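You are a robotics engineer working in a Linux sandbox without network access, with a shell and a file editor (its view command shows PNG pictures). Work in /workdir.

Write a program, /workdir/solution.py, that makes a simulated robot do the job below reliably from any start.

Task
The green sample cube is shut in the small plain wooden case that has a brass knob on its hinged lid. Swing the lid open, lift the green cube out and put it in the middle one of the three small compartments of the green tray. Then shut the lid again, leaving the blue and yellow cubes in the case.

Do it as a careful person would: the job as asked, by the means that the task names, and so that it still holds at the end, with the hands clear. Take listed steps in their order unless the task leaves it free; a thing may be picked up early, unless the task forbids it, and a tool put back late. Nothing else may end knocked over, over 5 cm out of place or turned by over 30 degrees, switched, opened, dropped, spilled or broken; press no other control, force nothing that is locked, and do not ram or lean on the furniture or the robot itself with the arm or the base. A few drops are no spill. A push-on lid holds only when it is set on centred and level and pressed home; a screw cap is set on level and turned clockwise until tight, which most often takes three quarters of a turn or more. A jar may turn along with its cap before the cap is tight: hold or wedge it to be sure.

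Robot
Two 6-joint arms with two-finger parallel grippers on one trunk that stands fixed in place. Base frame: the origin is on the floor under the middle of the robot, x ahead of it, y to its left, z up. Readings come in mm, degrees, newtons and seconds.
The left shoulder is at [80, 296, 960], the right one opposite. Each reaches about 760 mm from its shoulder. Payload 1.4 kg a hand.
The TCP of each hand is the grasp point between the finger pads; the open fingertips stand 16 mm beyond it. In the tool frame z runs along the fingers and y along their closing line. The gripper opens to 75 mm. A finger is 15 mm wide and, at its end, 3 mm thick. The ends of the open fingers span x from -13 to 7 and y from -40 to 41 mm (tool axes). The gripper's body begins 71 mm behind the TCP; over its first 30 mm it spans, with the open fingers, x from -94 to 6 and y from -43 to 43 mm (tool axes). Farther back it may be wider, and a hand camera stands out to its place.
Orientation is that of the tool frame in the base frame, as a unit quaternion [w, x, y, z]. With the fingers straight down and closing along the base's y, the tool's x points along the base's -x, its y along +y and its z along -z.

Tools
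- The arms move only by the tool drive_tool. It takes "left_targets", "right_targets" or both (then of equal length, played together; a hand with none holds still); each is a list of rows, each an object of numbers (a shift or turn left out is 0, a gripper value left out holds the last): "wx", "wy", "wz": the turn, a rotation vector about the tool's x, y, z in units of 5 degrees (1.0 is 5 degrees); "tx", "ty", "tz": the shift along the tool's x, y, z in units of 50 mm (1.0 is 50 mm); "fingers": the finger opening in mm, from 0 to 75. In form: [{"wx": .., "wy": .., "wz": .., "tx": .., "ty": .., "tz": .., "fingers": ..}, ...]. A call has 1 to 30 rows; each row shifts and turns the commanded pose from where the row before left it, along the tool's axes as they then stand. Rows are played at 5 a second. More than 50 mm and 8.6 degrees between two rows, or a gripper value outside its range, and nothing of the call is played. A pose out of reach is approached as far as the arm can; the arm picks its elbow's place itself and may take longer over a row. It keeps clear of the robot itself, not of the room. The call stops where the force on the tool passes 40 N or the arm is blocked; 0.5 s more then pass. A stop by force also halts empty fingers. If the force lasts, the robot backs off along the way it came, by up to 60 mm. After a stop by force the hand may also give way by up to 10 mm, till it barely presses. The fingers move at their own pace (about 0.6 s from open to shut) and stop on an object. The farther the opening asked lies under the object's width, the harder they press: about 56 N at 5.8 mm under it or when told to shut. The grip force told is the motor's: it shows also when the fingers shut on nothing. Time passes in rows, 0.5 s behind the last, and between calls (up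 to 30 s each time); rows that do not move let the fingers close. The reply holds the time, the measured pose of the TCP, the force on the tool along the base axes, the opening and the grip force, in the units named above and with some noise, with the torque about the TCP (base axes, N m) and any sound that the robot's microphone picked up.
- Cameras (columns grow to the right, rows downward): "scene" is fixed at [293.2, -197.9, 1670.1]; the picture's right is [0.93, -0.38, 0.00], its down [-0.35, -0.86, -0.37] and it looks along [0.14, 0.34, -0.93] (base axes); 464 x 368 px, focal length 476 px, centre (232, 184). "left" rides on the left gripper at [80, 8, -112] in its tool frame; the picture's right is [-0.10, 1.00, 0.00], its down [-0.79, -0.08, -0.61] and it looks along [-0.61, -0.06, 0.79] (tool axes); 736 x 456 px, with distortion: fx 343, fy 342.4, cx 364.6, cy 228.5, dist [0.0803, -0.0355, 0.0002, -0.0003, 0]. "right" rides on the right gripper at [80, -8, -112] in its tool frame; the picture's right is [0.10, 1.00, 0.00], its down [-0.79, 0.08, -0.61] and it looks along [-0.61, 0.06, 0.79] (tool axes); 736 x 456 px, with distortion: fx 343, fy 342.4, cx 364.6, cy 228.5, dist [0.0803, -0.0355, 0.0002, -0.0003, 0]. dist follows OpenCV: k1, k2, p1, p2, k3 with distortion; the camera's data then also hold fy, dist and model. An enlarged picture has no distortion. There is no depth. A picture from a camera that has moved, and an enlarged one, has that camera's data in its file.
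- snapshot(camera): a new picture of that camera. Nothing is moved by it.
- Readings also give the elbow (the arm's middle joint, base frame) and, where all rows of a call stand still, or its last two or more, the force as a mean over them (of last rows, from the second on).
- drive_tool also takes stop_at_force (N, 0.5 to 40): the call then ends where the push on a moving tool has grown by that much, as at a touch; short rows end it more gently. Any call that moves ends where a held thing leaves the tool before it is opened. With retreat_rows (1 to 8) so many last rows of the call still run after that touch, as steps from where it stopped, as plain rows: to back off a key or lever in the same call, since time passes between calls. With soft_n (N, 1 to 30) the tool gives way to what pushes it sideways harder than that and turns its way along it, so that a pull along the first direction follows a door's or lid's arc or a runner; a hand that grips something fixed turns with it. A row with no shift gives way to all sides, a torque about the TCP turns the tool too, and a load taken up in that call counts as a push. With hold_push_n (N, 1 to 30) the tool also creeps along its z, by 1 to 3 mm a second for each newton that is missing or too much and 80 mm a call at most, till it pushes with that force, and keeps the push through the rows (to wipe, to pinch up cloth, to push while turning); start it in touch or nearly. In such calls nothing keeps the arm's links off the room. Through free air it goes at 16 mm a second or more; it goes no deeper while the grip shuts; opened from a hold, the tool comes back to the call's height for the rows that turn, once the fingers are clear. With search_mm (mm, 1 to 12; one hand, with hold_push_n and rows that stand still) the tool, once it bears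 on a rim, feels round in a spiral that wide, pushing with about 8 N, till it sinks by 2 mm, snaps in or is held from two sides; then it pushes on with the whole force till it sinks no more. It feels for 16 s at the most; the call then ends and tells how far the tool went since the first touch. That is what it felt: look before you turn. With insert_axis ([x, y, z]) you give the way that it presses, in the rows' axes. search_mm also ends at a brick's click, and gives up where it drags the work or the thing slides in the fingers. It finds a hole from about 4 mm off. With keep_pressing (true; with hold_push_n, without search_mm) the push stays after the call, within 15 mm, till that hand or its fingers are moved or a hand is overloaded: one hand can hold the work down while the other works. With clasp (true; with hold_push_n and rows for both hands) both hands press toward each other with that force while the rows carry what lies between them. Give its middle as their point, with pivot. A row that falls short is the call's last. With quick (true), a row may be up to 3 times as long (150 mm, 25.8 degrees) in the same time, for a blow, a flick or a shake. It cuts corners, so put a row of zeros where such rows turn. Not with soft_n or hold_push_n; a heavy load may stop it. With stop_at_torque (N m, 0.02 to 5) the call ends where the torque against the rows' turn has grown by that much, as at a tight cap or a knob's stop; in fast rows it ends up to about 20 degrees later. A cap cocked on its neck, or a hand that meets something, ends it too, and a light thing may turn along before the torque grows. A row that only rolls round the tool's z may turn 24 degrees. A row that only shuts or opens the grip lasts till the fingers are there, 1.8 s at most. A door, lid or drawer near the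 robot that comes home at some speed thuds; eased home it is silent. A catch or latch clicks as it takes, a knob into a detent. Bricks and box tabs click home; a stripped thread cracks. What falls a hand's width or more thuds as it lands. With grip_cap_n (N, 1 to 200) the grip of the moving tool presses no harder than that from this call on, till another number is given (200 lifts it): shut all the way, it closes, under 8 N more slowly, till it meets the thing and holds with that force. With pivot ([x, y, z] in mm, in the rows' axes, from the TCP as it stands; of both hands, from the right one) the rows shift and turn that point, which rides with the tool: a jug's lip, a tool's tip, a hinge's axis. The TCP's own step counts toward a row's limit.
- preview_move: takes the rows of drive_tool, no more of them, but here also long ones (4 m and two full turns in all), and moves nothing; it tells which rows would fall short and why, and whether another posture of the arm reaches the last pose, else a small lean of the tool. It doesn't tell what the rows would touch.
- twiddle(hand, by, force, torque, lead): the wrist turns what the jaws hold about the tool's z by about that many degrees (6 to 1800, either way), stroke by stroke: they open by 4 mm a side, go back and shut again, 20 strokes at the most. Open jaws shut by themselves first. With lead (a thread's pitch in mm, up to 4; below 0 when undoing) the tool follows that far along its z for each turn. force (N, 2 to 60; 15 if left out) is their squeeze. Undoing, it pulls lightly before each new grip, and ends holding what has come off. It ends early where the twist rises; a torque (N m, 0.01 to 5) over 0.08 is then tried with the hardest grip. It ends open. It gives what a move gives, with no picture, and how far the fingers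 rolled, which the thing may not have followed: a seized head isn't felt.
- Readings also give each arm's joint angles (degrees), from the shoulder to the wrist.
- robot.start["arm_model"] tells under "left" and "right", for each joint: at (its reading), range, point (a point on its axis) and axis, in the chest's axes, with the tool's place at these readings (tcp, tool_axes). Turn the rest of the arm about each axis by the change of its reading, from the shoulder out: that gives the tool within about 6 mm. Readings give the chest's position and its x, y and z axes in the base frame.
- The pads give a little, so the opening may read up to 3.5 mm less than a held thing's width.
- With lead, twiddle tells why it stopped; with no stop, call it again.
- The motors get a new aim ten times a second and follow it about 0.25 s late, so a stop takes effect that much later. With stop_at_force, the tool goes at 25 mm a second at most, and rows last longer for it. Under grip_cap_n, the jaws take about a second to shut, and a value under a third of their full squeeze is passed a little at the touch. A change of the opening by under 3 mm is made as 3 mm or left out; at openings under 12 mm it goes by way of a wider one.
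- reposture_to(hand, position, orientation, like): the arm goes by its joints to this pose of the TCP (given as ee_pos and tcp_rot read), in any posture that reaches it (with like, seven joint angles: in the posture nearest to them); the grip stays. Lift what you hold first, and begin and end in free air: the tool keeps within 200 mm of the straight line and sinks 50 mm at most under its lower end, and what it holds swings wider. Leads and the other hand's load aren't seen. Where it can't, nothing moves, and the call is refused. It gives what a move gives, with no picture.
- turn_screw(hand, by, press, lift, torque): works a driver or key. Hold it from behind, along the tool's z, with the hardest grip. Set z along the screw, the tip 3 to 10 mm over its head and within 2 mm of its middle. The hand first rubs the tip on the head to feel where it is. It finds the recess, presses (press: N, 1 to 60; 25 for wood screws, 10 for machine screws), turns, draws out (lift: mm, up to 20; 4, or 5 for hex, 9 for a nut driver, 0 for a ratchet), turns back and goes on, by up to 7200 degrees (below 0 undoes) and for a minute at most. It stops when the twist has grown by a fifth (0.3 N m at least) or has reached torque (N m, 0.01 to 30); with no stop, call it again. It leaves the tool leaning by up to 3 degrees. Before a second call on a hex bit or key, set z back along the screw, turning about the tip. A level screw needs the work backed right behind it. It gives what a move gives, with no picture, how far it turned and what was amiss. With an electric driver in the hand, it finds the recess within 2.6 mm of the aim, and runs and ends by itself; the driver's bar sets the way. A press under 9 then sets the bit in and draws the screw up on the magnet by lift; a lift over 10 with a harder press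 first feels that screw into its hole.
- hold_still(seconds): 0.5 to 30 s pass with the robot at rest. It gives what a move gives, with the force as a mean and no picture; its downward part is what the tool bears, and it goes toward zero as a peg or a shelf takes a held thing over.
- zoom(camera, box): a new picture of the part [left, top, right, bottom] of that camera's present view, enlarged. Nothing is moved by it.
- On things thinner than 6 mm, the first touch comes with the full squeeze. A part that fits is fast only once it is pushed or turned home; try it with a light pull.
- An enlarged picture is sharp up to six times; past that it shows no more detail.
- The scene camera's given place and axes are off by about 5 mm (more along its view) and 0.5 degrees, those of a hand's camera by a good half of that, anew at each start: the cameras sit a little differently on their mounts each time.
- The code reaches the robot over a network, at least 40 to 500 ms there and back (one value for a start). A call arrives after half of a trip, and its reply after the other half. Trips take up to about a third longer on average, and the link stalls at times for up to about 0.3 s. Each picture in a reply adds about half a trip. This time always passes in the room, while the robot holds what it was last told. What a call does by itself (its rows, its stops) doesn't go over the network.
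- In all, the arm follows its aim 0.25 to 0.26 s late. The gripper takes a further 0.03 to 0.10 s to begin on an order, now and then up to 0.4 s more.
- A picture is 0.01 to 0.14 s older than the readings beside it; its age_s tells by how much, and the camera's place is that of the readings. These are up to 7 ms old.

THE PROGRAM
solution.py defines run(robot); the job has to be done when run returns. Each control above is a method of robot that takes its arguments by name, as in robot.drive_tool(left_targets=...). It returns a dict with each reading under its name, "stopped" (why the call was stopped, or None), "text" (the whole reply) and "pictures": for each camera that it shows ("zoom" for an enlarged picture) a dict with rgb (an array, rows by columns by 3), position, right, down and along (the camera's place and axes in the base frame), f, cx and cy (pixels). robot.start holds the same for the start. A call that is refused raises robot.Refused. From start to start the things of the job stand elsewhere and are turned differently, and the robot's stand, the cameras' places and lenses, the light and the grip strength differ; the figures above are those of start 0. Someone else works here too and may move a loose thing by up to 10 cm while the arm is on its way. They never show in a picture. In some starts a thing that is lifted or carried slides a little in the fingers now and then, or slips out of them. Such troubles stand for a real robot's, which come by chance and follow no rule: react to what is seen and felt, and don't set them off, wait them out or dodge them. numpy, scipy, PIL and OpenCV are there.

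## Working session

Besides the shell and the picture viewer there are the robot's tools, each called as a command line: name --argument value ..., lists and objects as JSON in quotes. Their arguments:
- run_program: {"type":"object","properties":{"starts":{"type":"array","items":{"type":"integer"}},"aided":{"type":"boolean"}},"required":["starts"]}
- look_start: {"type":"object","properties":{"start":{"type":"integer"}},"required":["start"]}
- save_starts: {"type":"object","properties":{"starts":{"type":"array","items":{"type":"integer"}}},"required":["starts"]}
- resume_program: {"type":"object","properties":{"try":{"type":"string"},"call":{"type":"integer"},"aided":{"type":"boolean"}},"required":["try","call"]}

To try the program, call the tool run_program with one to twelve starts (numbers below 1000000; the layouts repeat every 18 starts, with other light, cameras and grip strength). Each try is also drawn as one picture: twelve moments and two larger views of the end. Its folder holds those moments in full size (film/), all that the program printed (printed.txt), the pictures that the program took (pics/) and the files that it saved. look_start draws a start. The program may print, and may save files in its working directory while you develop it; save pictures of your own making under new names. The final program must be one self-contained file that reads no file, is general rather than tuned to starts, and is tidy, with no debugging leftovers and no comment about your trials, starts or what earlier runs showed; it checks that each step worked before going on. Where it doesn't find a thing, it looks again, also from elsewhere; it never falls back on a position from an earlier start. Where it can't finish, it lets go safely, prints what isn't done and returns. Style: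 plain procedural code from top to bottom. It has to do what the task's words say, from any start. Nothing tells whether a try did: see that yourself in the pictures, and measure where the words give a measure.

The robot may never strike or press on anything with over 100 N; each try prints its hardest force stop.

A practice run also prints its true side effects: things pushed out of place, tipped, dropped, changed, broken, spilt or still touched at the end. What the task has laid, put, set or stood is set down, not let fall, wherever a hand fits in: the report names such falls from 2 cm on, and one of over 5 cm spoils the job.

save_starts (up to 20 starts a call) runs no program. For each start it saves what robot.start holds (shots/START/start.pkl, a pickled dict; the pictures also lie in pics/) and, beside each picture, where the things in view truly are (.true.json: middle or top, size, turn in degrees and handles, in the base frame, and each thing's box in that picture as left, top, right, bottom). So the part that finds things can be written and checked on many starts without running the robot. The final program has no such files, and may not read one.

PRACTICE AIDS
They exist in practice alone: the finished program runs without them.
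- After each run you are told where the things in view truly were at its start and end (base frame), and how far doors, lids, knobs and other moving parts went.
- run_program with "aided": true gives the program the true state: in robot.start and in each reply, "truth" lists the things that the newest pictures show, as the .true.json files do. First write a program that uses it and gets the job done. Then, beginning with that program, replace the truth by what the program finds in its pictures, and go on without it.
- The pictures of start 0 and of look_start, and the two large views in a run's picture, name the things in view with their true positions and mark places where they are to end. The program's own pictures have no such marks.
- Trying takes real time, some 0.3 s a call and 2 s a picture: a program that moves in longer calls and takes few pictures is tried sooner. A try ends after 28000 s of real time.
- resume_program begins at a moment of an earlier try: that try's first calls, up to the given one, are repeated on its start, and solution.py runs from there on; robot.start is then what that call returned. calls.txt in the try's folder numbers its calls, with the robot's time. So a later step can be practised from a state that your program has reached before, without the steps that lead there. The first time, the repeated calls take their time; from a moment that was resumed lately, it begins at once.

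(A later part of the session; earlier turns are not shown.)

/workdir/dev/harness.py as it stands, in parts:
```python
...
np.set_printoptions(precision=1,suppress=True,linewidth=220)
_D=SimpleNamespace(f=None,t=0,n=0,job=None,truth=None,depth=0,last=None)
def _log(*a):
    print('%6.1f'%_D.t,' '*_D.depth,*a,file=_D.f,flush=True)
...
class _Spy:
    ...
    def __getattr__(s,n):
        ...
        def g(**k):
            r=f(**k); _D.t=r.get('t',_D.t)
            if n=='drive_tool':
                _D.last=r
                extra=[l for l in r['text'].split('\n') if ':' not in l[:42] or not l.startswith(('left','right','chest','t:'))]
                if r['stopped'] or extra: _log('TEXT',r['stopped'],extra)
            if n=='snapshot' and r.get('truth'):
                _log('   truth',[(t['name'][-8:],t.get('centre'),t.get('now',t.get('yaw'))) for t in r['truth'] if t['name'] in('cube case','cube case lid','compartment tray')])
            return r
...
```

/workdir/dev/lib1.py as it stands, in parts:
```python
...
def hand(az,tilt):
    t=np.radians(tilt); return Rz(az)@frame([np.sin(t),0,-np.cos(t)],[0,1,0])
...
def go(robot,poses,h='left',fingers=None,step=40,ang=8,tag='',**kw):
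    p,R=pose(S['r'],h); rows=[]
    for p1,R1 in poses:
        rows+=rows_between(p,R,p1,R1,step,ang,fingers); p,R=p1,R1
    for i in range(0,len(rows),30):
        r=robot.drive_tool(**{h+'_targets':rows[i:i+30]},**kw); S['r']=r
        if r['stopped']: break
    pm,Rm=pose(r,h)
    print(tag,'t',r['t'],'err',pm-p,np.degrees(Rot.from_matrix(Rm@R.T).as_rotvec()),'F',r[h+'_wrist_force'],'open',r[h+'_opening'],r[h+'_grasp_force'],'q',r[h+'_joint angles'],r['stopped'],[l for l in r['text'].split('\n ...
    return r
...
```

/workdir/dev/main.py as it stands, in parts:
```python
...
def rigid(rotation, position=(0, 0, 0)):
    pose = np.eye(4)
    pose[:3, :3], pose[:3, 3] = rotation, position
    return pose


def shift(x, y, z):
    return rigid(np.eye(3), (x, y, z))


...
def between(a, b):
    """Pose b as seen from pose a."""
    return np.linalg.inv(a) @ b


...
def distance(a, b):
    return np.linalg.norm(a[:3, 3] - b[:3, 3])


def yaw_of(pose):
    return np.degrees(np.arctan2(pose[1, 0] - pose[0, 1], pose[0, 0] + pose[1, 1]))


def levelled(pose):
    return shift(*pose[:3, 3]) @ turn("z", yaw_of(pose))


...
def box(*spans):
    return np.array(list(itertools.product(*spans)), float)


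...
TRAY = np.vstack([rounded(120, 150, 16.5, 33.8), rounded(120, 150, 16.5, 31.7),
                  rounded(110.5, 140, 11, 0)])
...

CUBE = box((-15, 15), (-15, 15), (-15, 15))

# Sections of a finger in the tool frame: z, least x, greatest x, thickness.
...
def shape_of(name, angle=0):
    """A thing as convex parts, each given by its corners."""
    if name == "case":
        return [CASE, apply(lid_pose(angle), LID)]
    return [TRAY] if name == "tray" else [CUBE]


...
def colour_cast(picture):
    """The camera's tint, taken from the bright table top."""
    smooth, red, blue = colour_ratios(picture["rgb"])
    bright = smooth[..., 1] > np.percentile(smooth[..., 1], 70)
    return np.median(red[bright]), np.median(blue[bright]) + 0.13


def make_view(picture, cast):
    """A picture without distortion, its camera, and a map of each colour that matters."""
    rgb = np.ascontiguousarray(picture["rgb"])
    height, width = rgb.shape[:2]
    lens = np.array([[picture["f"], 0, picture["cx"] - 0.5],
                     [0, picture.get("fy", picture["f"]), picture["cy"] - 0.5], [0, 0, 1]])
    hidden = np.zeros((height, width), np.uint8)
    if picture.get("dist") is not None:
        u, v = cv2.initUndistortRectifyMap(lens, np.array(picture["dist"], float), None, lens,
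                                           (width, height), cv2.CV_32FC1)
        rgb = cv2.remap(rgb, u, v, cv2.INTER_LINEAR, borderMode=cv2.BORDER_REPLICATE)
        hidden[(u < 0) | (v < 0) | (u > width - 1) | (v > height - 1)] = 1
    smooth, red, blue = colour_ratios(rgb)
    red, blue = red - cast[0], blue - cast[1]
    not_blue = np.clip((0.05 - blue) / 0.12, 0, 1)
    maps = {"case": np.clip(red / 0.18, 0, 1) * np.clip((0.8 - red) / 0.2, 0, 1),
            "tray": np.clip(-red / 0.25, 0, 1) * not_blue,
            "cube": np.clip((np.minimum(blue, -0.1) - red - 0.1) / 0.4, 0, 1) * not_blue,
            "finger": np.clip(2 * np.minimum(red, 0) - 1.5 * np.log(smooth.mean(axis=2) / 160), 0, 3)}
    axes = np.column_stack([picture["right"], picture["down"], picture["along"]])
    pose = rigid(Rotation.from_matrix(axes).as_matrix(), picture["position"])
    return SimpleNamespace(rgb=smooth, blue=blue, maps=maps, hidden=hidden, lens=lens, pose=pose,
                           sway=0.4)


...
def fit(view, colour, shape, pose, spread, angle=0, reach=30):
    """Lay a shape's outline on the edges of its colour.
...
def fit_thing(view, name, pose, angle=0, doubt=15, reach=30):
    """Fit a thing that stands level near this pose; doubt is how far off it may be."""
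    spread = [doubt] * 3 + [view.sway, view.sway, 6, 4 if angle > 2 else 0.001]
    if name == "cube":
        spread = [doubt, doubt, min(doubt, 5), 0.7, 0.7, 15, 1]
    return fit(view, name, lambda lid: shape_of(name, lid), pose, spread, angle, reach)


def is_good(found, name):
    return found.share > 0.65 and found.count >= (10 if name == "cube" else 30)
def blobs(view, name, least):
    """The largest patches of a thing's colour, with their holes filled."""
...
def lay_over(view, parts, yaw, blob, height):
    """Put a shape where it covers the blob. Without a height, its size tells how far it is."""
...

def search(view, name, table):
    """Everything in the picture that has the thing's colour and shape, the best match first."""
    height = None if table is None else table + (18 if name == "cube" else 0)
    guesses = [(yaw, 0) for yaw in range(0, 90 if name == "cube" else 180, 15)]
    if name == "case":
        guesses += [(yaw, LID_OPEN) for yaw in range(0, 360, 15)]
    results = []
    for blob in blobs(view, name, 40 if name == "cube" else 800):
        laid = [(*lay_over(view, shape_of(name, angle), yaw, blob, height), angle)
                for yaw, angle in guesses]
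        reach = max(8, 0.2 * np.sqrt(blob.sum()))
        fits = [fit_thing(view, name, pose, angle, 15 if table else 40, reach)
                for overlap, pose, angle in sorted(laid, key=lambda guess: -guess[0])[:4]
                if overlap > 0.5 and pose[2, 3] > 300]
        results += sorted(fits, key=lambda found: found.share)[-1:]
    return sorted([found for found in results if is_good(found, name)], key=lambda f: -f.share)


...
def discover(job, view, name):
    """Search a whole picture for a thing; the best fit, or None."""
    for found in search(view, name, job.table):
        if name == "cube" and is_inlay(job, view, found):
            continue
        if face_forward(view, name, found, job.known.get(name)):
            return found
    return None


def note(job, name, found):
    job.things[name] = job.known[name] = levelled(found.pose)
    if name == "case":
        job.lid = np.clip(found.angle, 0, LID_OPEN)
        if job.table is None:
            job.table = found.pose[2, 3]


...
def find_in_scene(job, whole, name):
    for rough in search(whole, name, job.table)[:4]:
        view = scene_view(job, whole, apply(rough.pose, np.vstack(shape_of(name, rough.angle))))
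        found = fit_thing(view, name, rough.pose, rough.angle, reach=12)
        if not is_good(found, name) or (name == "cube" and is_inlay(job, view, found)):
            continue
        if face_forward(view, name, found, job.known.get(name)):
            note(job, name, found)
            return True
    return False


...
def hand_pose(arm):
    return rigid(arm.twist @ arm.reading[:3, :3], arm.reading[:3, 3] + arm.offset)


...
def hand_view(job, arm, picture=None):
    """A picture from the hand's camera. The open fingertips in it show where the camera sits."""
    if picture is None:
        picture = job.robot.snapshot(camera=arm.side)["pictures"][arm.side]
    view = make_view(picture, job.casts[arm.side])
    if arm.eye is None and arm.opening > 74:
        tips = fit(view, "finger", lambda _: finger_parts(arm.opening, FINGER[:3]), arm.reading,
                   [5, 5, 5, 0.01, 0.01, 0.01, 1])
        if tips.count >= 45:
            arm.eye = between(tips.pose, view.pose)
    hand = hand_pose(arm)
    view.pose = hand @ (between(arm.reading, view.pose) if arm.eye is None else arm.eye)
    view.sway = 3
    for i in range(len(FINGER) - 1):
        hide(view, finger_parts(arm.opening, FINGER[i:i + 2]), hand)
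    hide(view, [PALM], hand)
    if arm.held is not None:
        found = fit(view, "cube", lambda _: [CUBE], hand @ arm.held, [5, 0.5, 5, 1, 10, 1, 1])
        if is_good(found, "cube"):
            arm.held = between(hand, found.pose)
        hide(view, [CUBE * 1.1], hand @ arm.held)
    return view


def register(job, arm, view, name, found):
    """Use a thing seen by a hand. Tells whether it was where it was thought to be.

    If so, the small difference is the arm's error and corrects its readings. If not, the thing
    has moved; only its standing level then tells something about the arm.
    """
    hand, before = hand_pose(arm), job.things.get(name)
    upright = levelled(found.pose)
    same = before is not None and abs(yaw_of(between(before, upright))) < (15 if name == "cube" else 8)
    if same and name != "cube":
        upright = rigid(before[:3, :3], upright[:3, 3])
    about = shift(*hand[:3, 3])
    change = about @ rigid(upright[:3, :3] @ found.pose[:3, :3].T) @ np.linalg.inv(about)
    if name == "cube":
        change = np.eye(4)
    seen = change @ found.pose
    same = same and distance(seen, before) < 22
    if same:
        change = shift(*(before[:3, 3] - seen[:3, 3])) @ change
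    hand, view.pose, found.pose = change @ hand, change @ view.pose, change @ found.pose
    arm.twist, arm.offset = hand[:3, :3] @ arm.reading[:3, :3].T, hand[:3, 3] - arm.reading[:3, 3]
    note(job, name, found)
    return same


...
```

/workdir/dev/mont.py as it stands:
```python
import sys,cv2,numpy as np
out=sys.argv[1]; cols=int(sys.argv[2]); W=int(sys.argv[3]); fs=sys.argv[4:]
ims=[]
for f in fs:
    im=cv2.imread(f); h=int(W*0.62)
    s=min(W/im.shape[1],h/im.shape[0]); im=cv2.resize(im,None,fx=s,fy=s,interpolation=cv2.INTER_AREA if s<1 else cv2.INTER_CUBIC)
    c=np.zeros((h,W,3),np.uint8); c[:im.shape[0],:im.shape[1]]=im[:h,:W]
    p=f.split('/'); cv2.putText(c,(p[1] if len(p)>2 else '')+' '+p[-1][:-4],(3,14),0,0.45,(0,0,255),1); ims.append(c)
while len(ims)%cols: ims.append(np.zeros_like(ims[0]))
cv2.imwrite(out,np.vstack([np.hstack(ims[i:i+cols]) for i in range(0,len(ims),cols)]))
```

View /tmp/m.png

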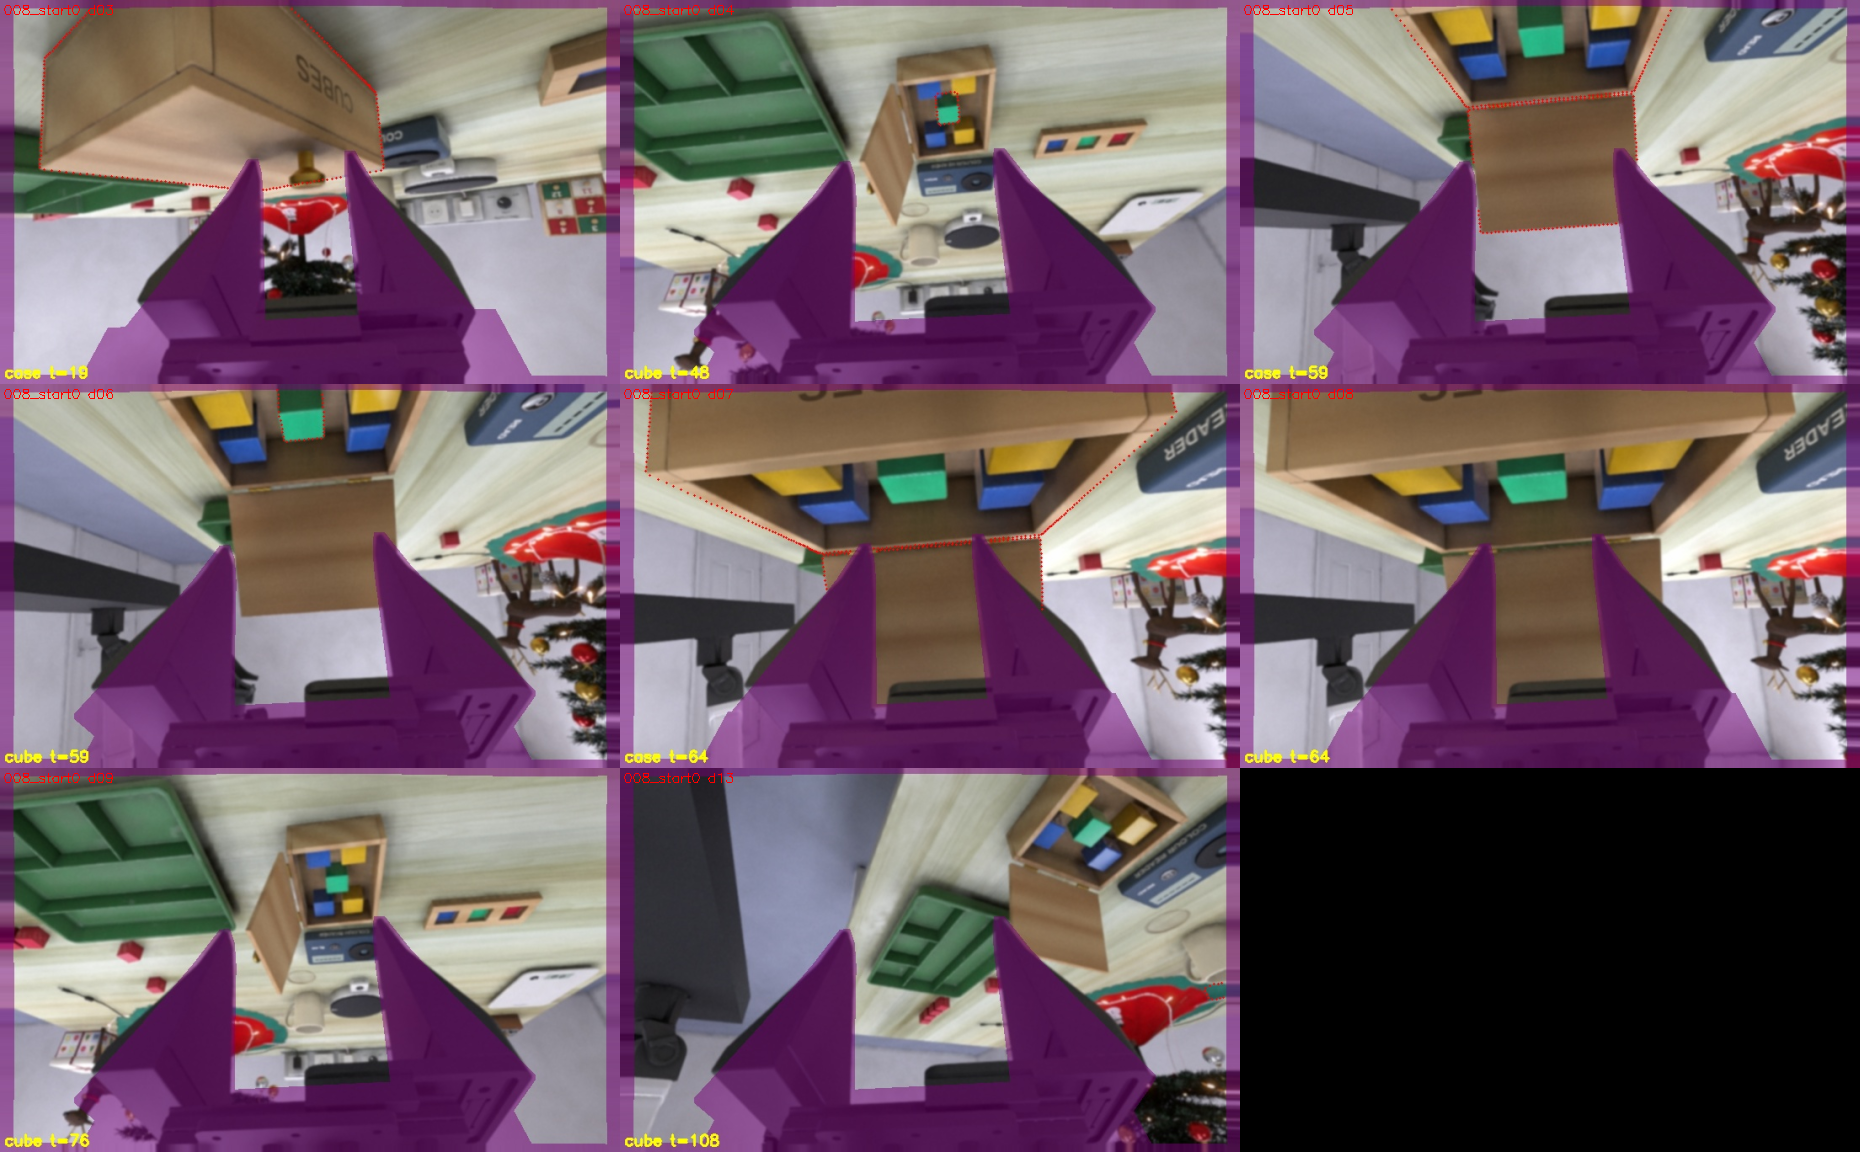

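```bash
cd /workdir; cat runs/008_start0/pics/028_zoom.json; cat > dev/ld.py <<'E'
import json,cv2,numpy as np,glob,os
def pic(run,name):
    if not os.path.isdir(run): run=glob.glob('/workdir/runs/%s*'%run)[0]
    f=glob.glob(run+'/pics/'+name+'*.png')[0]
    d=json.load(open(f[:-4]+'.json')); d['rgb']=cv2.imread(f)[...,::-1].copy(); return d
E
cd dev; cat > t6.py <<'E'
from main import *; from ld import pic
cast=colour_cast(pic('008','000_scene'))
ims=[]
for n in ['027','028']:
    p=pic('008',n); print({k:v for k,v in p.items() if k!='rgb'})
    v=make_view(p,cast)
    a=p['rgb'][...,::-1]; b=cv2.cvtColor(np.uint8(v.maps['cube']*255),cv2.COLOR_GRAY2BGR)
    if n=='027': a=a[90:200,210:340]; b=b[90:200,210:340]
    ims.append(np.hstack([cv2.resize(x,(650,520),interpolation=cv2.INTER_NEAREST) for x in (a,b)]))
    for blob in blobs(v,'cube',40):
        print('blob',blob.sum(),np.argwhere(blob).mean(0))
        laid=[lay_over(v,[CUBE],yaw,blob,745+18) for yaw in range(0,90,15)]
        o,pose=max(laid,key=lambda x:x[0]); f=fit_thing(v,'cube',pose,0,15,8); print(o,pose[:3,3],f.pose[:3,3],yaw_of(f.pose),f.count,f.share)
cv2.imwrite('/tmp/m.png',np.vstack(ims))
E
python t6.py
```

```text
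{"position": [293.2, -197.9, 1670.1], "right": [0.9257, -0.3782, 0.0], "down": [-0.3517, -0.8609, -0.3676], "along": [0.139, 0.3403, -0.93], "f": 1685.1, "cx": 53.3, "cy": 318.5, "age_s": 0.076}{'position': [293.2, -197.9, 1670.1], 'right': [0.9257, -0.3782, 0.0], 'down': [-0.3517, -0.8609, -0.3676], 'along': [0.139, 0.3403, -0.93], 'f': 476.2, 'cx': 232.0, 'cy': 184.0, 'age_s': 0.035}
blob 189 [144.41269841 271.98412698]
0.574468085106383 [541.48986556 183.71432834 763.        ] [538.81705331 178.81443923 762.65064557] 78.89707079638877 7 0.5
blob 88 [ 43.43181818 275.02272727]
0.30985915492957744 [653.97267923 418.64937978 763.        ] [646.18354806 409.15891516 761.88594168] 59.31216831057783 4 0.2857142857142857
{'position': [293.2, -197.9, 1670.1], 'right': [0.9257, -0.3782, 0.0], 'down': [-0.3517, -0.8609, -0.3676], 'along': [0.139, 0.3403, -0.93], 'f': 1685.1, 'cx': 53.3, 'cy': 318.5, 'age_s': 0.076}
blob 2344 [178.8528157  196.07849829]
0.6086274509803922 [541.79709877 184.30438728 763.        ] [539.9180635  180.34575902 762.68950717] 79.40150360524375 9 0.1875
```

View /tmp/m.png

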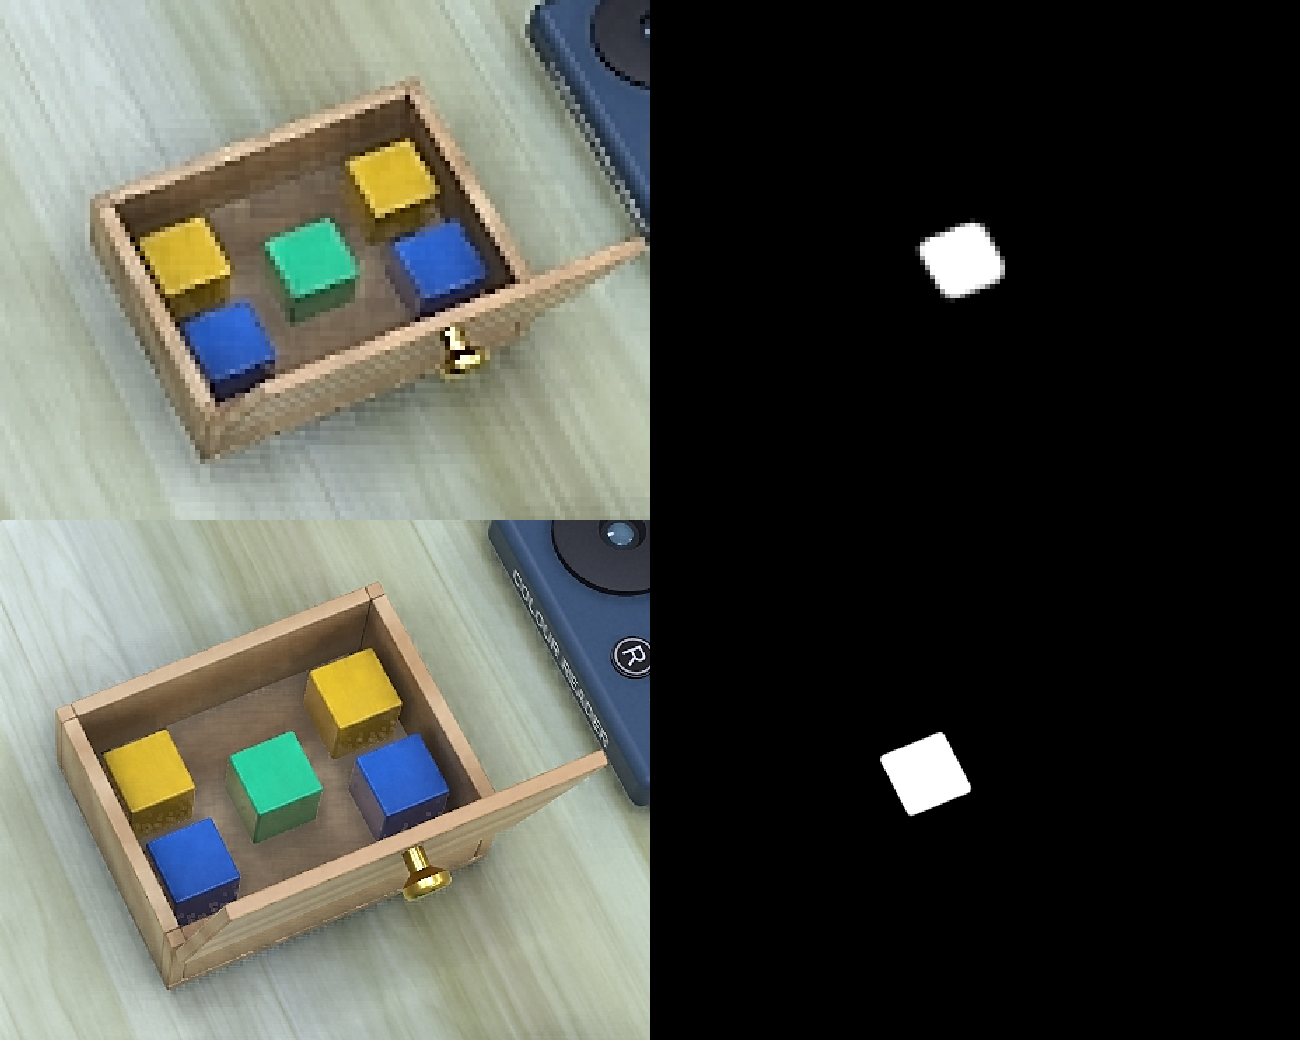

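```bash
cd /workdir/dev; cat > t7.py <<'E'
from main import *; from ld import pic
ims=[]
for n,c in [('028','scene'),('033','left'),('038','left'),('042','left'),('051','left'),('071','left'),('056','right'),('061','left')]:
    cast=colour_cast(pic('008','000_'+c))
    p=pic('008',n); v=make_view(p,cast)
    r,g,b=np.moveaxis(v.rgb*np.exp([-cast[0],0,-cast[1]]),2,0)
    white=np.percentile(g,85)
    m=np.clip((np.minimum(g,1.4*b)-r)/white,0,1)*np.clip((0.05-v.blue)/0.12,0,1)
    y,x=np.unravel_index(np.argmax(cv2.GaussianBlur(m,(0,0),3)),m.shape); print(n,white,m[y,x],v.rgb[y,x])
    x=np.clip(x,100,m.shape[1]-100); y=np.clip(y,80,m.shape[0]-80)
    a=np.uint8(v.rgb-4)[y-80:y+80,x-100:x+100,::-1]; bb=cv2.applyColorMap(np.uint8(m*255),cv2.COLORMAP_JET)[y-80:y+80,x-100:x+100]
    ims.append(cv2.resize(np.hstack([a,bb]),None,fx=2,fy=2))
cv2.imwrite('/tmp/m.png',np.vstack([np.hstack(ims[i:i+2]) for i in range(0,8,2)]))
E
python t7.py
```

```text
028 200.24571838378907 0.8170668307018578 [ 45.452377 211.48473  163.87872 ]
033 194.55561065673828 0.7269222226747328 [ 50.76882 192.773   146.22473]
038 187.69546127319336 0.773985253921591 [ 45.58966 191.47981 142.68997]
042 195.4099998474121 0.7040008004070157 [ 51.61478 192.07451 141.48878]
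051 194.7331314086914 0.7296263696074318 [ 50.315098 192.96974  146.65146 ]
071 170.56559371948242 0.607967296816786 [ 86.01092 190.6874  158.5905 ]
056 218.68214416503906 0.747585386342529 [ 48.17935 212.65962 157.48334]
061 201.922607421875 0.7483419420676273 [ 43.22717 195.27658 145.25795]
```

View /tmp/m.png

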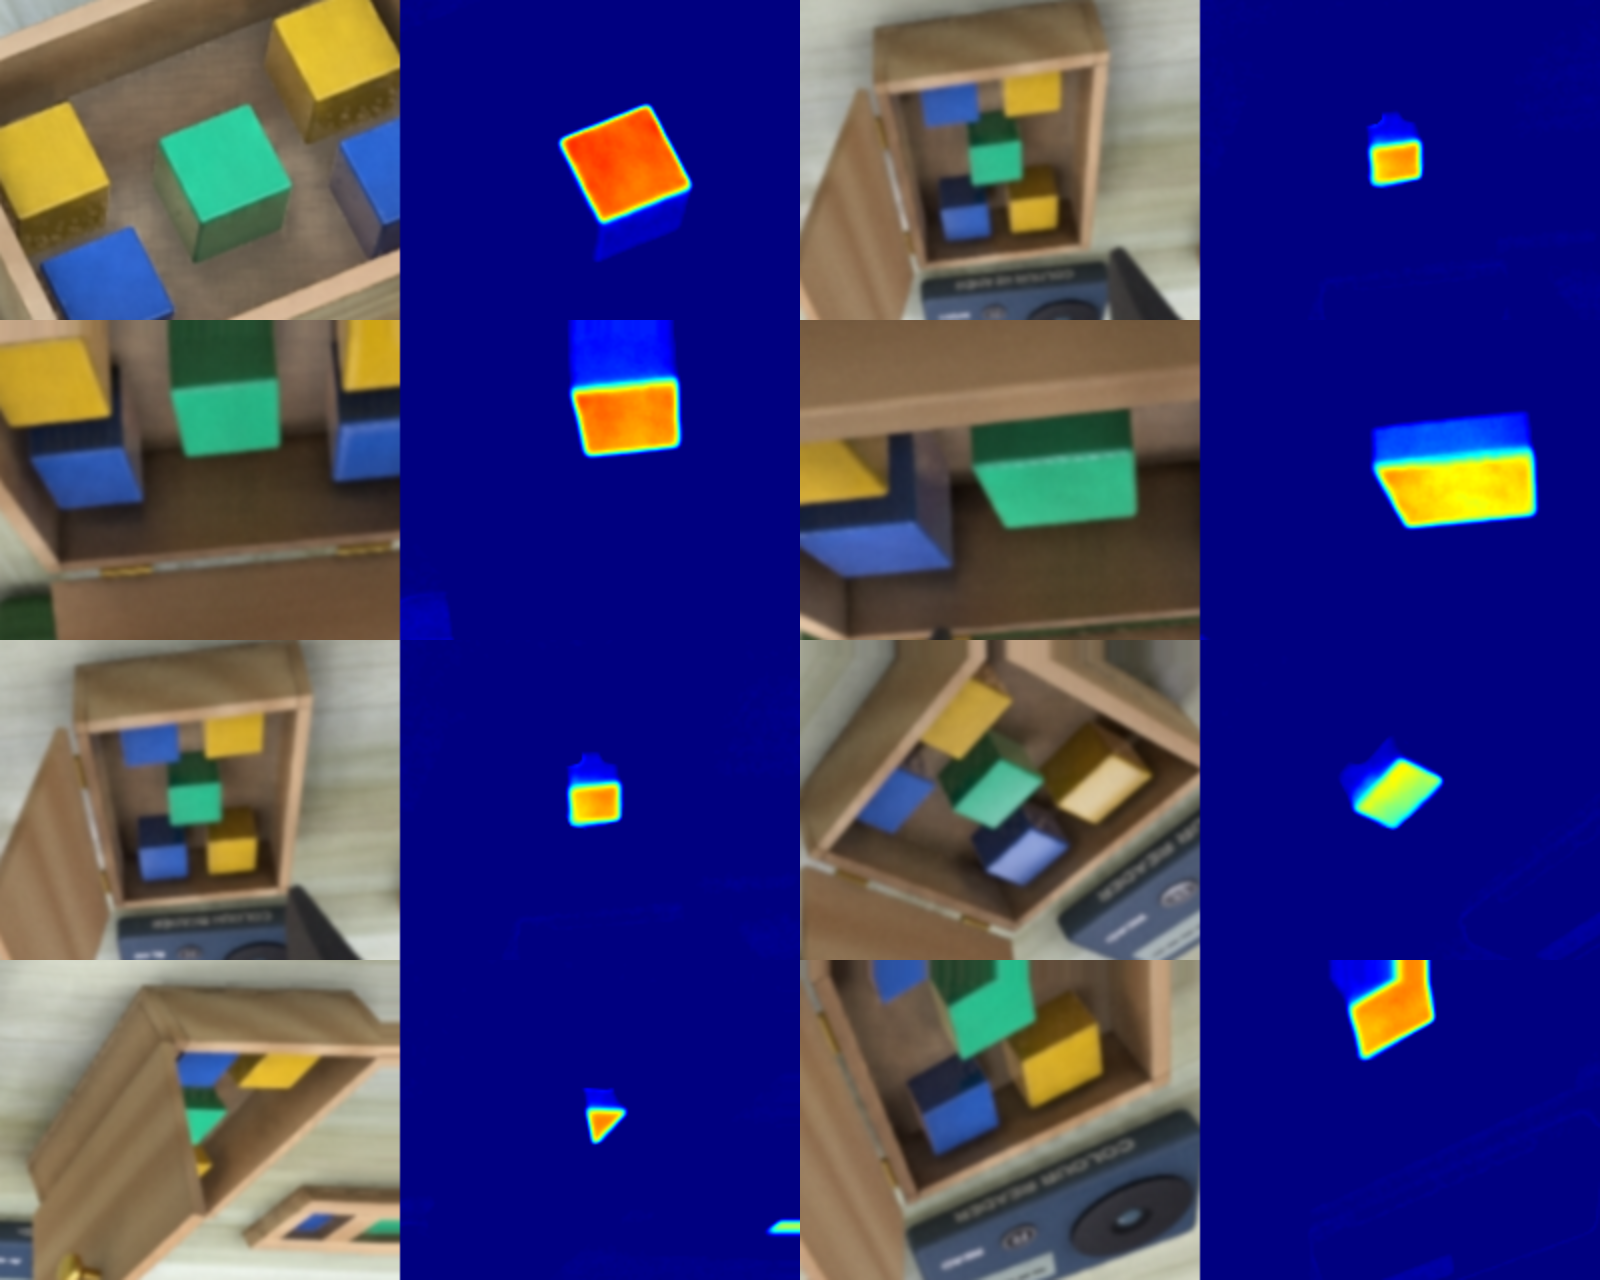

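```bash
cd /workdir; python - <<'E'
s=open('dev/main.py').read()
def rep(a,b,n=1):
    global s
    assert s.count(a)>=1,a
    s=s.replace(a,b)
rep("""CUBE = box((-15, 15), (-15, 15), (-15, 15))
""","""# The cube: origin in its middle. Its top is always bright, its sides only as the light falls.
CUBE = box((-15, 15), (-15, 15), (-15, 15))
CUBE_TOP = CUBE[CUBE[:, 2] > 0]
CUBE_LOOKS = [[CUBE_TOP], [CUBE]] + [[CUBE_TOP, CUBE[CUBE[:, axis] == side]]
                                     for axis in (0, 1) for side in (-15, 15)]
""")
rep("""    return [TRAY] if name == "tray" else [CUBE]
""","""    return [TRAY] if name == "tray" else [CUBE_TOP]
""")
rep("""    maps = {"case\"""","""    mint = np.exp(np.minimum(blue + 0.35, 0)) - np.exp(red)
    mint *= smooth[..., 1] / np.percentile(smooth[..., 1], 85)
    maps = {"case\"""")
rep("""            "cube": np.clip((np.minimum(blue, -0.1) - red - 0.1) / 0.4, 0, 1) * not_blue,
""","""            "cube": np.clip((mint - 0.2) / 0.3, 0, 1) * not_blue,
            "held": np.clip((np.minimum(blue, -0.1) - red - 0.1) / 0.4, 0, 1) * not_blue,
""")
rep("""    spread = [doubt] * 3 + [view.sway, view.sway, 6, 4 if angle > 2 else 0.001]
    if name == "cube":
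        spread = [doubt, doubt, min(doubt, 5), 0.7, 0.7, 15, 1]
    return""","""    if name == "cube":
        fits = [fit(view, name, lambda _: look, pose, [doubt, doubt, 2, 0.7, 0.7, 15, 1], 0, reach)
                for look in CUBE_LOOKS]
        return max(fits, key=lambda found: found.share + 0.001 * found.count)
    spread = [doubt] * 3 + [view.sway, view.sway, 6, 4 if angle > 2 else 0.001]
    return""")
rep("""def search(view, name, table):
    \"\"\"Everything in the picture that has the thing's colour and shape, the best match first.\"\"\"
    height = None if table is None else table + (18 if name == "cube" else 0)
""","""def in_reach(job, pose):
    return any(np.linalg.norm(pose[:3, 3] - arm.points[0]) < 850 for arm in job.arms.values())


def search(job, view, name):
    \"\"\"Everything within reach that has the thing's colour and shape, the best match first.\"\"\"
    height = None if job.table is None else job.table + (19 if name == "cube" else 0)
""")
rep("""15 if table else 40, reach)""","""15 if height else 40, reach)""")
rep("""if overlap > 0.5 and pose[2, 3] > 300]""","""if overlap > 0.4 and in_reach(job, pose)]""")
rep("search(view, name, job.table)","search(job, view, name)")
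rep("search(whole, name, job.table)","search(job, whole, name)")
rep("""found = fit(view, "cube", lambda _: [CUBE], hand @ arm.held""","""found = fit(view, "held", lambda _: [CUBE], hand @ arm.held""")
rep("""    hand, before = hand_pose(arm), job.things.get(name)
    upright = levelled(found.pose)
    same = before is not None and abs(yaw_of(between(before, upright))) < (15 if name == "cube" else 8)
    if same and name != "cube":
        upright = rigid(before[:3, :3], upright[:3, 3])
    about = shift(*hand[:3, 3])
    change = about @ rigid(upright[:3, :3] @ found.pose[:3, :3].T) @ np.linalg.inv(about)
    if name == "cube":
        change = np.eye(4)
""","""    hand, before = hand_pose(arm), job.things.get(name)
    upright = levelled(found.pose)
    same = before is not None and abs(yaw_of(between(before, upright))) < 8
    if name == "cube":
        note(job, name, found)
        return same and distance(upright, before) < 15
    if same:
        upright = rigid(before[:3, :3], upright[:3, 3])
    about = shift(*hand[:3, 3])
    change = about @ rigid(upright[:3, :3] @ found.pose[:3, :3].T) @ np.linalg.inv(about)
""")
open('dev/main.py','w').write(s)
h=open('dev/harness.py').read()
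h=h.replace("if ':' not in l[:42] or not l.startswith(('left','right','chest','t:'))]","if not l.startswith(('left','right','chest','t:'))]")
h=h.replace("""                _log('   truth',[(t['name'][-8:],t.get('centre'),t.get('now',t.get('yaw'))) for t in r['truth'] if t['name'] in('cube case','cube case lid','compartment tray')])""",
"""                tt=[(t['name'][-8:],t.get('centre'),t.get('now',t.get('yaw'))) for t in r['truth'] if t['name'] in('cube case','cube case lid','compartment tray') or 'green' in t['name']]
                new=[x for x in tt if _D.seen.get(x[0])!=x]; _D.seen.update({x[0]:x for x in tt})
                if new: _log('   truth',new)""").replace("last=None)","last=None,seen={})")
open('dev/harness.py','w').write(h)
E
cat dev/main.py dev/harness.py > solution.py
```

```text
(no output)
```

run_program --starts '[0]' --aided true

```text
start 0: the program ran to its end; ended at 151 s after 83 calls; force stops 0; side effects: none; picture: runs/009_start0/film.png
truly, at the start (base frame, mm): cube case lid middle [540.0, 171.0, 802.0], turned to -0.0 degrees (shut 0.0, open 105.0); tray's small middle compartment top [437.0, -150.0, 754.0], turned -90.0 degrees; cube case middle [540.0, 170.0, 774.0], turned -180.0 degrees; compartment tray middle [510.0, -150.0, 767.0], turned -90.0 degrees
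truly, at the end (base frame, mm): cube case lid middle [538.0, 169.0, 802.0], turned to -0.0 degrees (shut 0.0, open 105.0); cube middle [433.0, -148.0, 769.0], turned -1.0 degrees; tray's small middle compartment top [437.0, -150.0, 754.0], turned -90.0 degrees; cube middle [485.0, 189.0, 770.0], turned -90.0 degrees; cube middle [624.0, -458.0, 765.0], turned -87.0 degrees; cube middle [624.0, -419.0, 765.0], turned -90.0 degrees; cube middle [626.0, -497.0, 765.0], turned -87.0 degrees; cube middle [626.0, -381.0, 765.0], turned -96.0 degrees; cube middle [489.0, 145.0, 770.0], turned -88.0 degrees
truly, parts that move: cube case lid turns from 0 (shut) to 105 (open) degrees: -0 at the start, -0 to 105 on the way, -0 at the end; read key slides from 0 (shut) to 2 (open) mm: -0 at the start, -0 to -0 on the way, -0 at the end; turntable key slides from 0 (shut) to 2 (open) mm: -0 at the start, -0 to -0 on the way, -0 at the end
Done: the green cube is in its compartment and the lid is shut.
```

```bash
cd /workdir; cat runs/009_start0/dbg.txt | cut -c1-220; python dev/mont.py /tmp/m.png 3 620 runs/009_start0/d0[4-9].jpg runs/009_start0/d1*.jpg
```

```text
   0.0  >> survey
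   2.2    move l ok [ 270.   470.1 1008.8] 1 err [-1.5 -0.9 -2.6] q [-37.   0.  97.  75.  84. -37.] F [1.5, -0.1, 1.3] open 75.0
   5.3    move r ok [ 270.  -469.9 1008.8] 1 err [-0.6 -1.4 -2.1] q [-37.   1.  97.  75.  84. -37.] F [2.1, 0.6, 0.3] open 75.0
   5.3      truth [('case lid', [540.0, 171.0, 802.0], -0.0)]
   5.3   scene case [535.6 180.5 745.2] yaw 0.1 lid 0.0 cpu 0.4
   5.3   scene tray [ 503.8 -142.   752.1] yaw -0.0 lid 0.0 cpu 0.3
   5.3  >> swing_lid
   5.3   plan left -30 72 cpu 1.0
   5.3   >> take_knob
  12.8    move l ok [463.2 264.2 907.8] 1 err [ 0.3 -0.5  0.5] q [ -1.   7. 122.  10.  69. -23.] F [-0.6, 0.6, 3.2] open 75.0
  12.8       truth [('ube case', [540.0, 170.0, 774.0], -180.0), ('ent tray', [510.0, -150.0, 767.0], -90.0)]
  12.8    see case same [535.6 180.5 745.2] yaw 0.1 lid -0.0 n 108 share 1.00 twist [-1.3  1.7  0.6] offset [-6.  17.  -4.6] img 1 
  16.9    move l ok [509.2 237.7 854.8] 1 err [-3.6 -0.3 -2.5] q [  6.  22. 117.  -2.  74. -19.] F [-4.2, 1.6, 0.6] open 46.1
  16.9    see case same [535.6 180.5 745.2] yaw 0.1 lid -0.0 n 142 share 1.00 twist [-1.1  1.8  0.6] offset [-5.4 15.7 -4.9] img 2 
  19.8    move l ok [530.6 225.4 818. ] 1 err [-0.3  0.1  0.6] q [  7.  31. 113.  -8.  75. -18.] F [-4.2, 0.4, 2.1] open 46.1
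  19.8       truth [('ube case', [540.0, 170.0, 774.0], 180.0)]
  19.8    see case same [535.6 180.5 745.2] yaw 0.1 lid -0.0 n 160 share 0.93 twist [-1.4  1.5  1.4] offset [-6.6 14.9 -6.2] img 3 
  23.6    grip 17.1
  23.6   >> follow_arc
  26.9    move l ok [530.3 191.6 874. ] 12 err [-1.2  1.6 -0.8] q [ 23.  27. 107.   3. 107. -31.] F [-1.0, 1.0, -0.5] open 17.1
  30.2    move l ok [530.2 131.6 899.8] 12 err [-2.9  2.4  0.6] q [ 37.  37.  95.   8. 135. -48.] F [-5.8, 6.9, 0.8] open 17.1
  33.5    move l ok [530.2  77.7 891. ] 12 err [0.  0.8 2.5] q [ 44.  51.  84.   4. 152. -69.] F [-0.9, 1.4, 2.3] open 17.1
  37.3   move l ok [472.8  24.4 914.7] 2 err [-0.4  0.3 -4.3] q [ 54.  52.  75.  28. 156. -51.] F [-0.7, 3.7, -1.7] open 46.1
  37.3  >> survey
  42.4    move l ok [ 270.   470.1 1008.8] 2 err [-1.4 -0.3 -1.3] q [-34.  -2.  98.  74.  84. -35.] F [-2.5, -3.3, -3.3] open 46.1
  42.4      truth [('case lid', [543.0, 88.0, 856.0], 105.0)]
  42.4   scene case [535.8 176.7 747.7] yaw 1.8 lid 105.0 cpu 0.5
  42.4   scene tray [ 503.8 -142.   752.1] yaw -0.0 lid 105.0 cpu 0.2
  42.4   scene cube [536.9 178.3 763.5] yaw 1.7 lid 105.0 cpu 0.5
  42.4  plan ('left', 45, 54) cpu 1.7
  42.4  >> take_cube
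  53.0   move l ok [535.3 231.8 890. ] 1 err [0.3 1.3 0.4] q [  0.  50.  56.  72.  47. -90.] F [-7.4, 0.0, -0.4] open 75.0
  53.0      truth [('ube case', [541.0, 167.0, 774.0], -178.0)]
  53.0   see case same [535.8 176.7 747.7] yaw 1.8 lid 105.1 n 171 share 0.90 twist [0.6 1.8 1.7] offset [-6.  14.  -2.1] img 4 
  53.0   see cube same [535.8 174.8 765.4] yaw 1.9 lid 0.0 n 34 share 1.00 twist [0.6 1.8 1.7] offset [-6.  14.  -2.1] img 5 
  58.4   move l ok [535.7 178.8 822.4] 1 err [1.  0.5 1. ] q [  6.  52.  69.  51.  45. -82.] F [4.3, 1.0, 0.9] open 54.0
  58.4   see case same [535.8 176.7 747.7] yaw 1.8 lid 104.1 n 203 share 0.94 twist [0.8 1.8 1.7] offset [-5.8 14.4 -3.6] img 6 
  58.4   see cube same [535.8 175.6 766.7] yaw 1.8 lid 0.0 n 43 share 1.00 twist [0.8 1.8 1.7] offset [-5.8 14.4 -3.6] img 7 
  61.1   move l ok [535.7 179.6 801.7] 1 err [0.1 0.1 0.7] q [  6.  54.  70.  48.  45. -82.] F [3.6, -0.5, 1.1] open 54.0
  62.8   move l ok [535.7 179.6 773.7] 1 err [ 1.1 -3.3  9.4] q [  6.  56.  72.  44.  44. -82.] F [0.4, 1.3, 4.5] open 53.9
  64.1   move l ok [535.7 179.6 773.7] 1 err [ 1.5 -2.1  7.2] q [  5.  56.  72.  44.  44. -82.] F [-1.2, -0.4, 5.0] open 53.9
  65.3   move l ok [535.7 179.6 773.7] 1 err [-0.2 -2.2 -0.2] q [  6.  57.  72.  43.  44. -82.] F [-0.2, 0.3, 4.3] open 53.8
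  67.4   grip 29.4
  69.7   move l ok [535.7 179.6 835.7] 1 err [-1.3 -0.5 -2.5] q [  6.  51.  68.  54.  45. -82.] F [0.7, 0.4, -1.3] open 29.4
  69.7  >> put_cube
  75.8   move l ok [ 426.4 -142.   827.6] 2 err [-1.1  2.1  0.6] q [ 58.  59.  58.  32. 127.  46.] F [-5.7, 10.6, -0.3] open 29.4
  75.8   see tray same [ 503.8 -142.   752.1] yaw -0.0 lid 0.0 n 147 share 1.00 twist [0.2 0.7 1.3] offset [-7.  11.1 -3.1] img 8 ('held', array([-1.2,  0. ,  5.3]), array([-99.3, -99.3,  43.7]))
  77.8   move l ok [ 426.2 -142.   816.6] 1 err [-3.8  4.3 -8.1] q [ 58.  61.  58.  33. 127.  47.] F [-2.9, 4.5, -0.5] open 29.4
  79.1   move l ok [ 426.2 -142.   816.6] 1 err [-2.6  4.3 -9.1] q [ 58.  62.  56.  34. 126.  47.] F [-1.1, 0.8, 1.5] open 29.4
  80.5   move l ok [ 426.2 -142.   816.6] 1 err [-1.6  3.1 -8.7] q [ 58.  61.  56.  33. 126.  46.] F [0.5, -1.7, -1.9] open 29.4
  81.8   move l ok [ 426.2 -142.   816.6] 1 err [-1.   4.  -4.7] q [ 58.  61.  57.  34. 127.  46.] F [-3.9, 7.4, -0.7] open 29.4
  82.9   move l ok [ 426.2 -142.   816.6] 1 err [-2.8  0.2 -1. ] q [ 58.  61.  56.  34. 126.  46.] F [-2.3, 6.2, -1.1] open 29.4
  82.9   see tray same [ 503.8 -142.   752.1] yaw -0.0 lid 0.0 n 174 share 1.00 twist [0.3 0.8 1.3] offset [-7.  11.5 -3.6] img 9 ('held', array([-1.3,  0.1,  5.3]), array([-99. , -98.6,  43.8]))
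  85.6   move l ok [ 426.1 -142.1  789.8] 1 err [-1.3  0.6  0.5] q [ 58.  63.  58.  29. 126.  46.] F [1.6, -4.2, 0.4] open 29.4
  87.0   move l ok [ 426.1 -142.1  774.3] 1 err [ 0.1  1.8 -0. ] q [ 58.  64.  60.  26. 126.  46.] F [-0.6, -0.3, 1.3] open 29.4
  90.8   move l ok [ 426.1 -142.1  844.8] 1 err [-1.6  2.9 -3.3] q [ 58.  59.  53.  39. 126.  46.] F [-2.6, 5.6, -2.2] open 40.5
  90.8  >> survey
  95.2    move l ok [ 270.   470.1 1008.8] 1 err [-1.5  1.2 -2.1] q [-35.  -0.  97.  75.  83. -36.] F [-3.4, -3.1, -3.5] open 40.5
  95.2   scene case [535.8 176.6 747.8] yaw 1.8 lid 105.0 cpu 0.5
  95.2   scene tray [ 503.7 -142.   752. ] yaw -0.0 lid 105.0 cpu 0.2
  95.2   scene cube [ 428.  -139.7  763.3] yaw 89.0 lid 105.0 cpu 0.4
  95.2  >> swing_lid
  95.2   plan left -30 72 cpu 0.9
  95.2   >> take_knob
 105.5    move l ok [445.1   7.9 929.8] 1 err [-1.2  1.9  0.2] q [ 57.  53.  67.  47. 157. -39.] F [-2.5, 7.9, 1.0] open 75.0
 105.5    see case same [535.8 176.6 747.8] yaw 1.8 lid 107.3 n 119 share 0.96 twist [1.3 2.1 1.7] offset [ 3.1  4.8 -2.3] img 10 
 110.3    move l ok [505.8  41.5 901.4] 1 err [-0.1  0.3  2.7] q [ 50.  50.  80.  17. 155. -58.] F [2.0, -3.1, 0.5] open 46.1
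 110.3    see case same [535.8 176.6 747.8] yaw 1.8 lid 106.6 n 136 share 0.88 twist [1.5 0.2 1.6] offset [-2.1  6.5 -7.9] img 11 
 113.2    move l ok [533.8  68.7 891.2] 1 err [-1.5  1.5 -1.1] q [ 45.  51.  82.  10. 151. -65.] F [-3.9, 3.9, 1.4] open 46.1
 114.4    move l ok [533.8  68.7 891.2] 1 err [-1.4  1.3 -1.3] q [ 45.  51.  82.  10. 151. -65.] F [-2.1, 3.0, 0.8] open 46.1
 115.5    move l ok [533.8  68.7 891.2] 1 err [-1.2  1.8 -3.4] q [ 44.  51.  81.  11. 151. -64.] F [-3.6, 3.8, 1.0] open 46.1
 116.7    move l ok [533.8  68.7 891.2] 1 err [-1.1  0.  -2.8] q [ 45.  51.  81.  11. 151. -65.] F [-5.0, 4.6, 0.9] open 46.1
 117.7    move l ok [533.8  68.7 891.2] 1 err [ 0.2  0.8 -1.7] q [ 44.  51.  81.  10. 151. -65.] F [-4.7, 5.9, 0.4] open 46.1
 117.7    see case same [535.8 176.6 747.8] yaw 1.8 lid 104.6 n 136 share 0.90 twist [-0.5  0.1  0.7] offset [-7.7 10.5 -1.5] img 12 
 119.8    move l ok [533.8  69.3 891.5] 1 err [-0.3  0.1  1.5] q [ 44.  54.  77.  13. 152. -65.] F [-3.4, 4.6, 0.8] open 46.1
 119.8    see case same [535.8 176.6 747.8] yaw 1.8 lid 104.5 n 139 share 0.89 twist [-0.7  0.1  0.6] offset [-8.1 10.9 -0.3] img 13 
 123.8    grip 17.2
 123.8   >> follow_arc
 127.3    move l ok [531.6 139.4 900.5] 13 err [ 2.  -0.7  3. ] q [ 34.  36.  93.  11. 131. -41.] F [4.7, -3.6, -0.7] open 17.2
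 130.9    move l ok [529.9 199.7 864. ] 13 err [ 2.4 -0.8  2.4] q [ 18.  28. 107.   2. 100. -25.] F [4.4, -2.0, -2.2] open 17.4
 134.3    TEXT None ['heard: thud']
 134.3    move l ok [529.5 221.7 818.8] 12 err [ 0.9 -1.3  3.5] q [  7.  32. 111.  -6.  74. -16.] F [-1.1, 0.0, 2.8] open 17.4
 135.4   move l ok [529.5 221.7 818.8] 1 err [ 1.4 -1.   3.4] q [  7.  32. 111.  -6.  74. -16.] F [0.1, -0.4, 4.5] open 17.4
 136.4   move l ok [529.5 221.7 818.8] 1 err [ 1.3 -1.1  3.2] q [  7.  32. 111.  -6.  74. -16.] F [-1.9, -0.9, 5.1] open 17.4
 137.6   move l ok [529.5 221.7 818.8] 1 err [ 1.  -1.4  3.1] q [  7.  32. 111.  -7.  74. -16.] F [-5.5, 0.4, 6.9] open 17.4
 138.8   move l ok [529.5 221.7 818.8] 1 err [ 1.1 -1.9  3.2] q [  7.  32. 111.  -6.  74. -16.] F [-5.5, 1.4, 4.7] open 17.4
 139.9   move l ok [529.5 221.7 818.8] 1 err [ 1.2 -1.5  3.3] q [  7.  32. 111.  -6.  74. -16.] F [-2.7, 0.9, 5.1] open 17.4
 144.2   move l ok [487.5 244.8 897. ] 2 err [0.9 1.4 1.4] q [  3.  14. 117.   6.  72. -19.] F [2.6, -1.0, -1.1] open 46.3
 144.2  >> survey
 147.1    move l ok [ 270.   470.1 1008.8] 1 err [-1.9  0.4 -1.2] q [-34.   0.  97.  75.  85. -35.] F [-4.8, -3.8, -3.3] open 46.3
 147.1      truth [('case lid', [538.0, 169.0, 802.0], -0.0)]
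 147.1   scene case [533.4 178.2 745.3] yaw 1.6 lid 0.0 cpu 0.5
 147.1   scene tray [ 503.7 -142.   752.1] yaw -0.0 lid 0.0 cpu 0.2
 147.1   scene cube [ 428.  -139.7  763.3] yaw 89.0 lid 0.0 cpu 0.5
```

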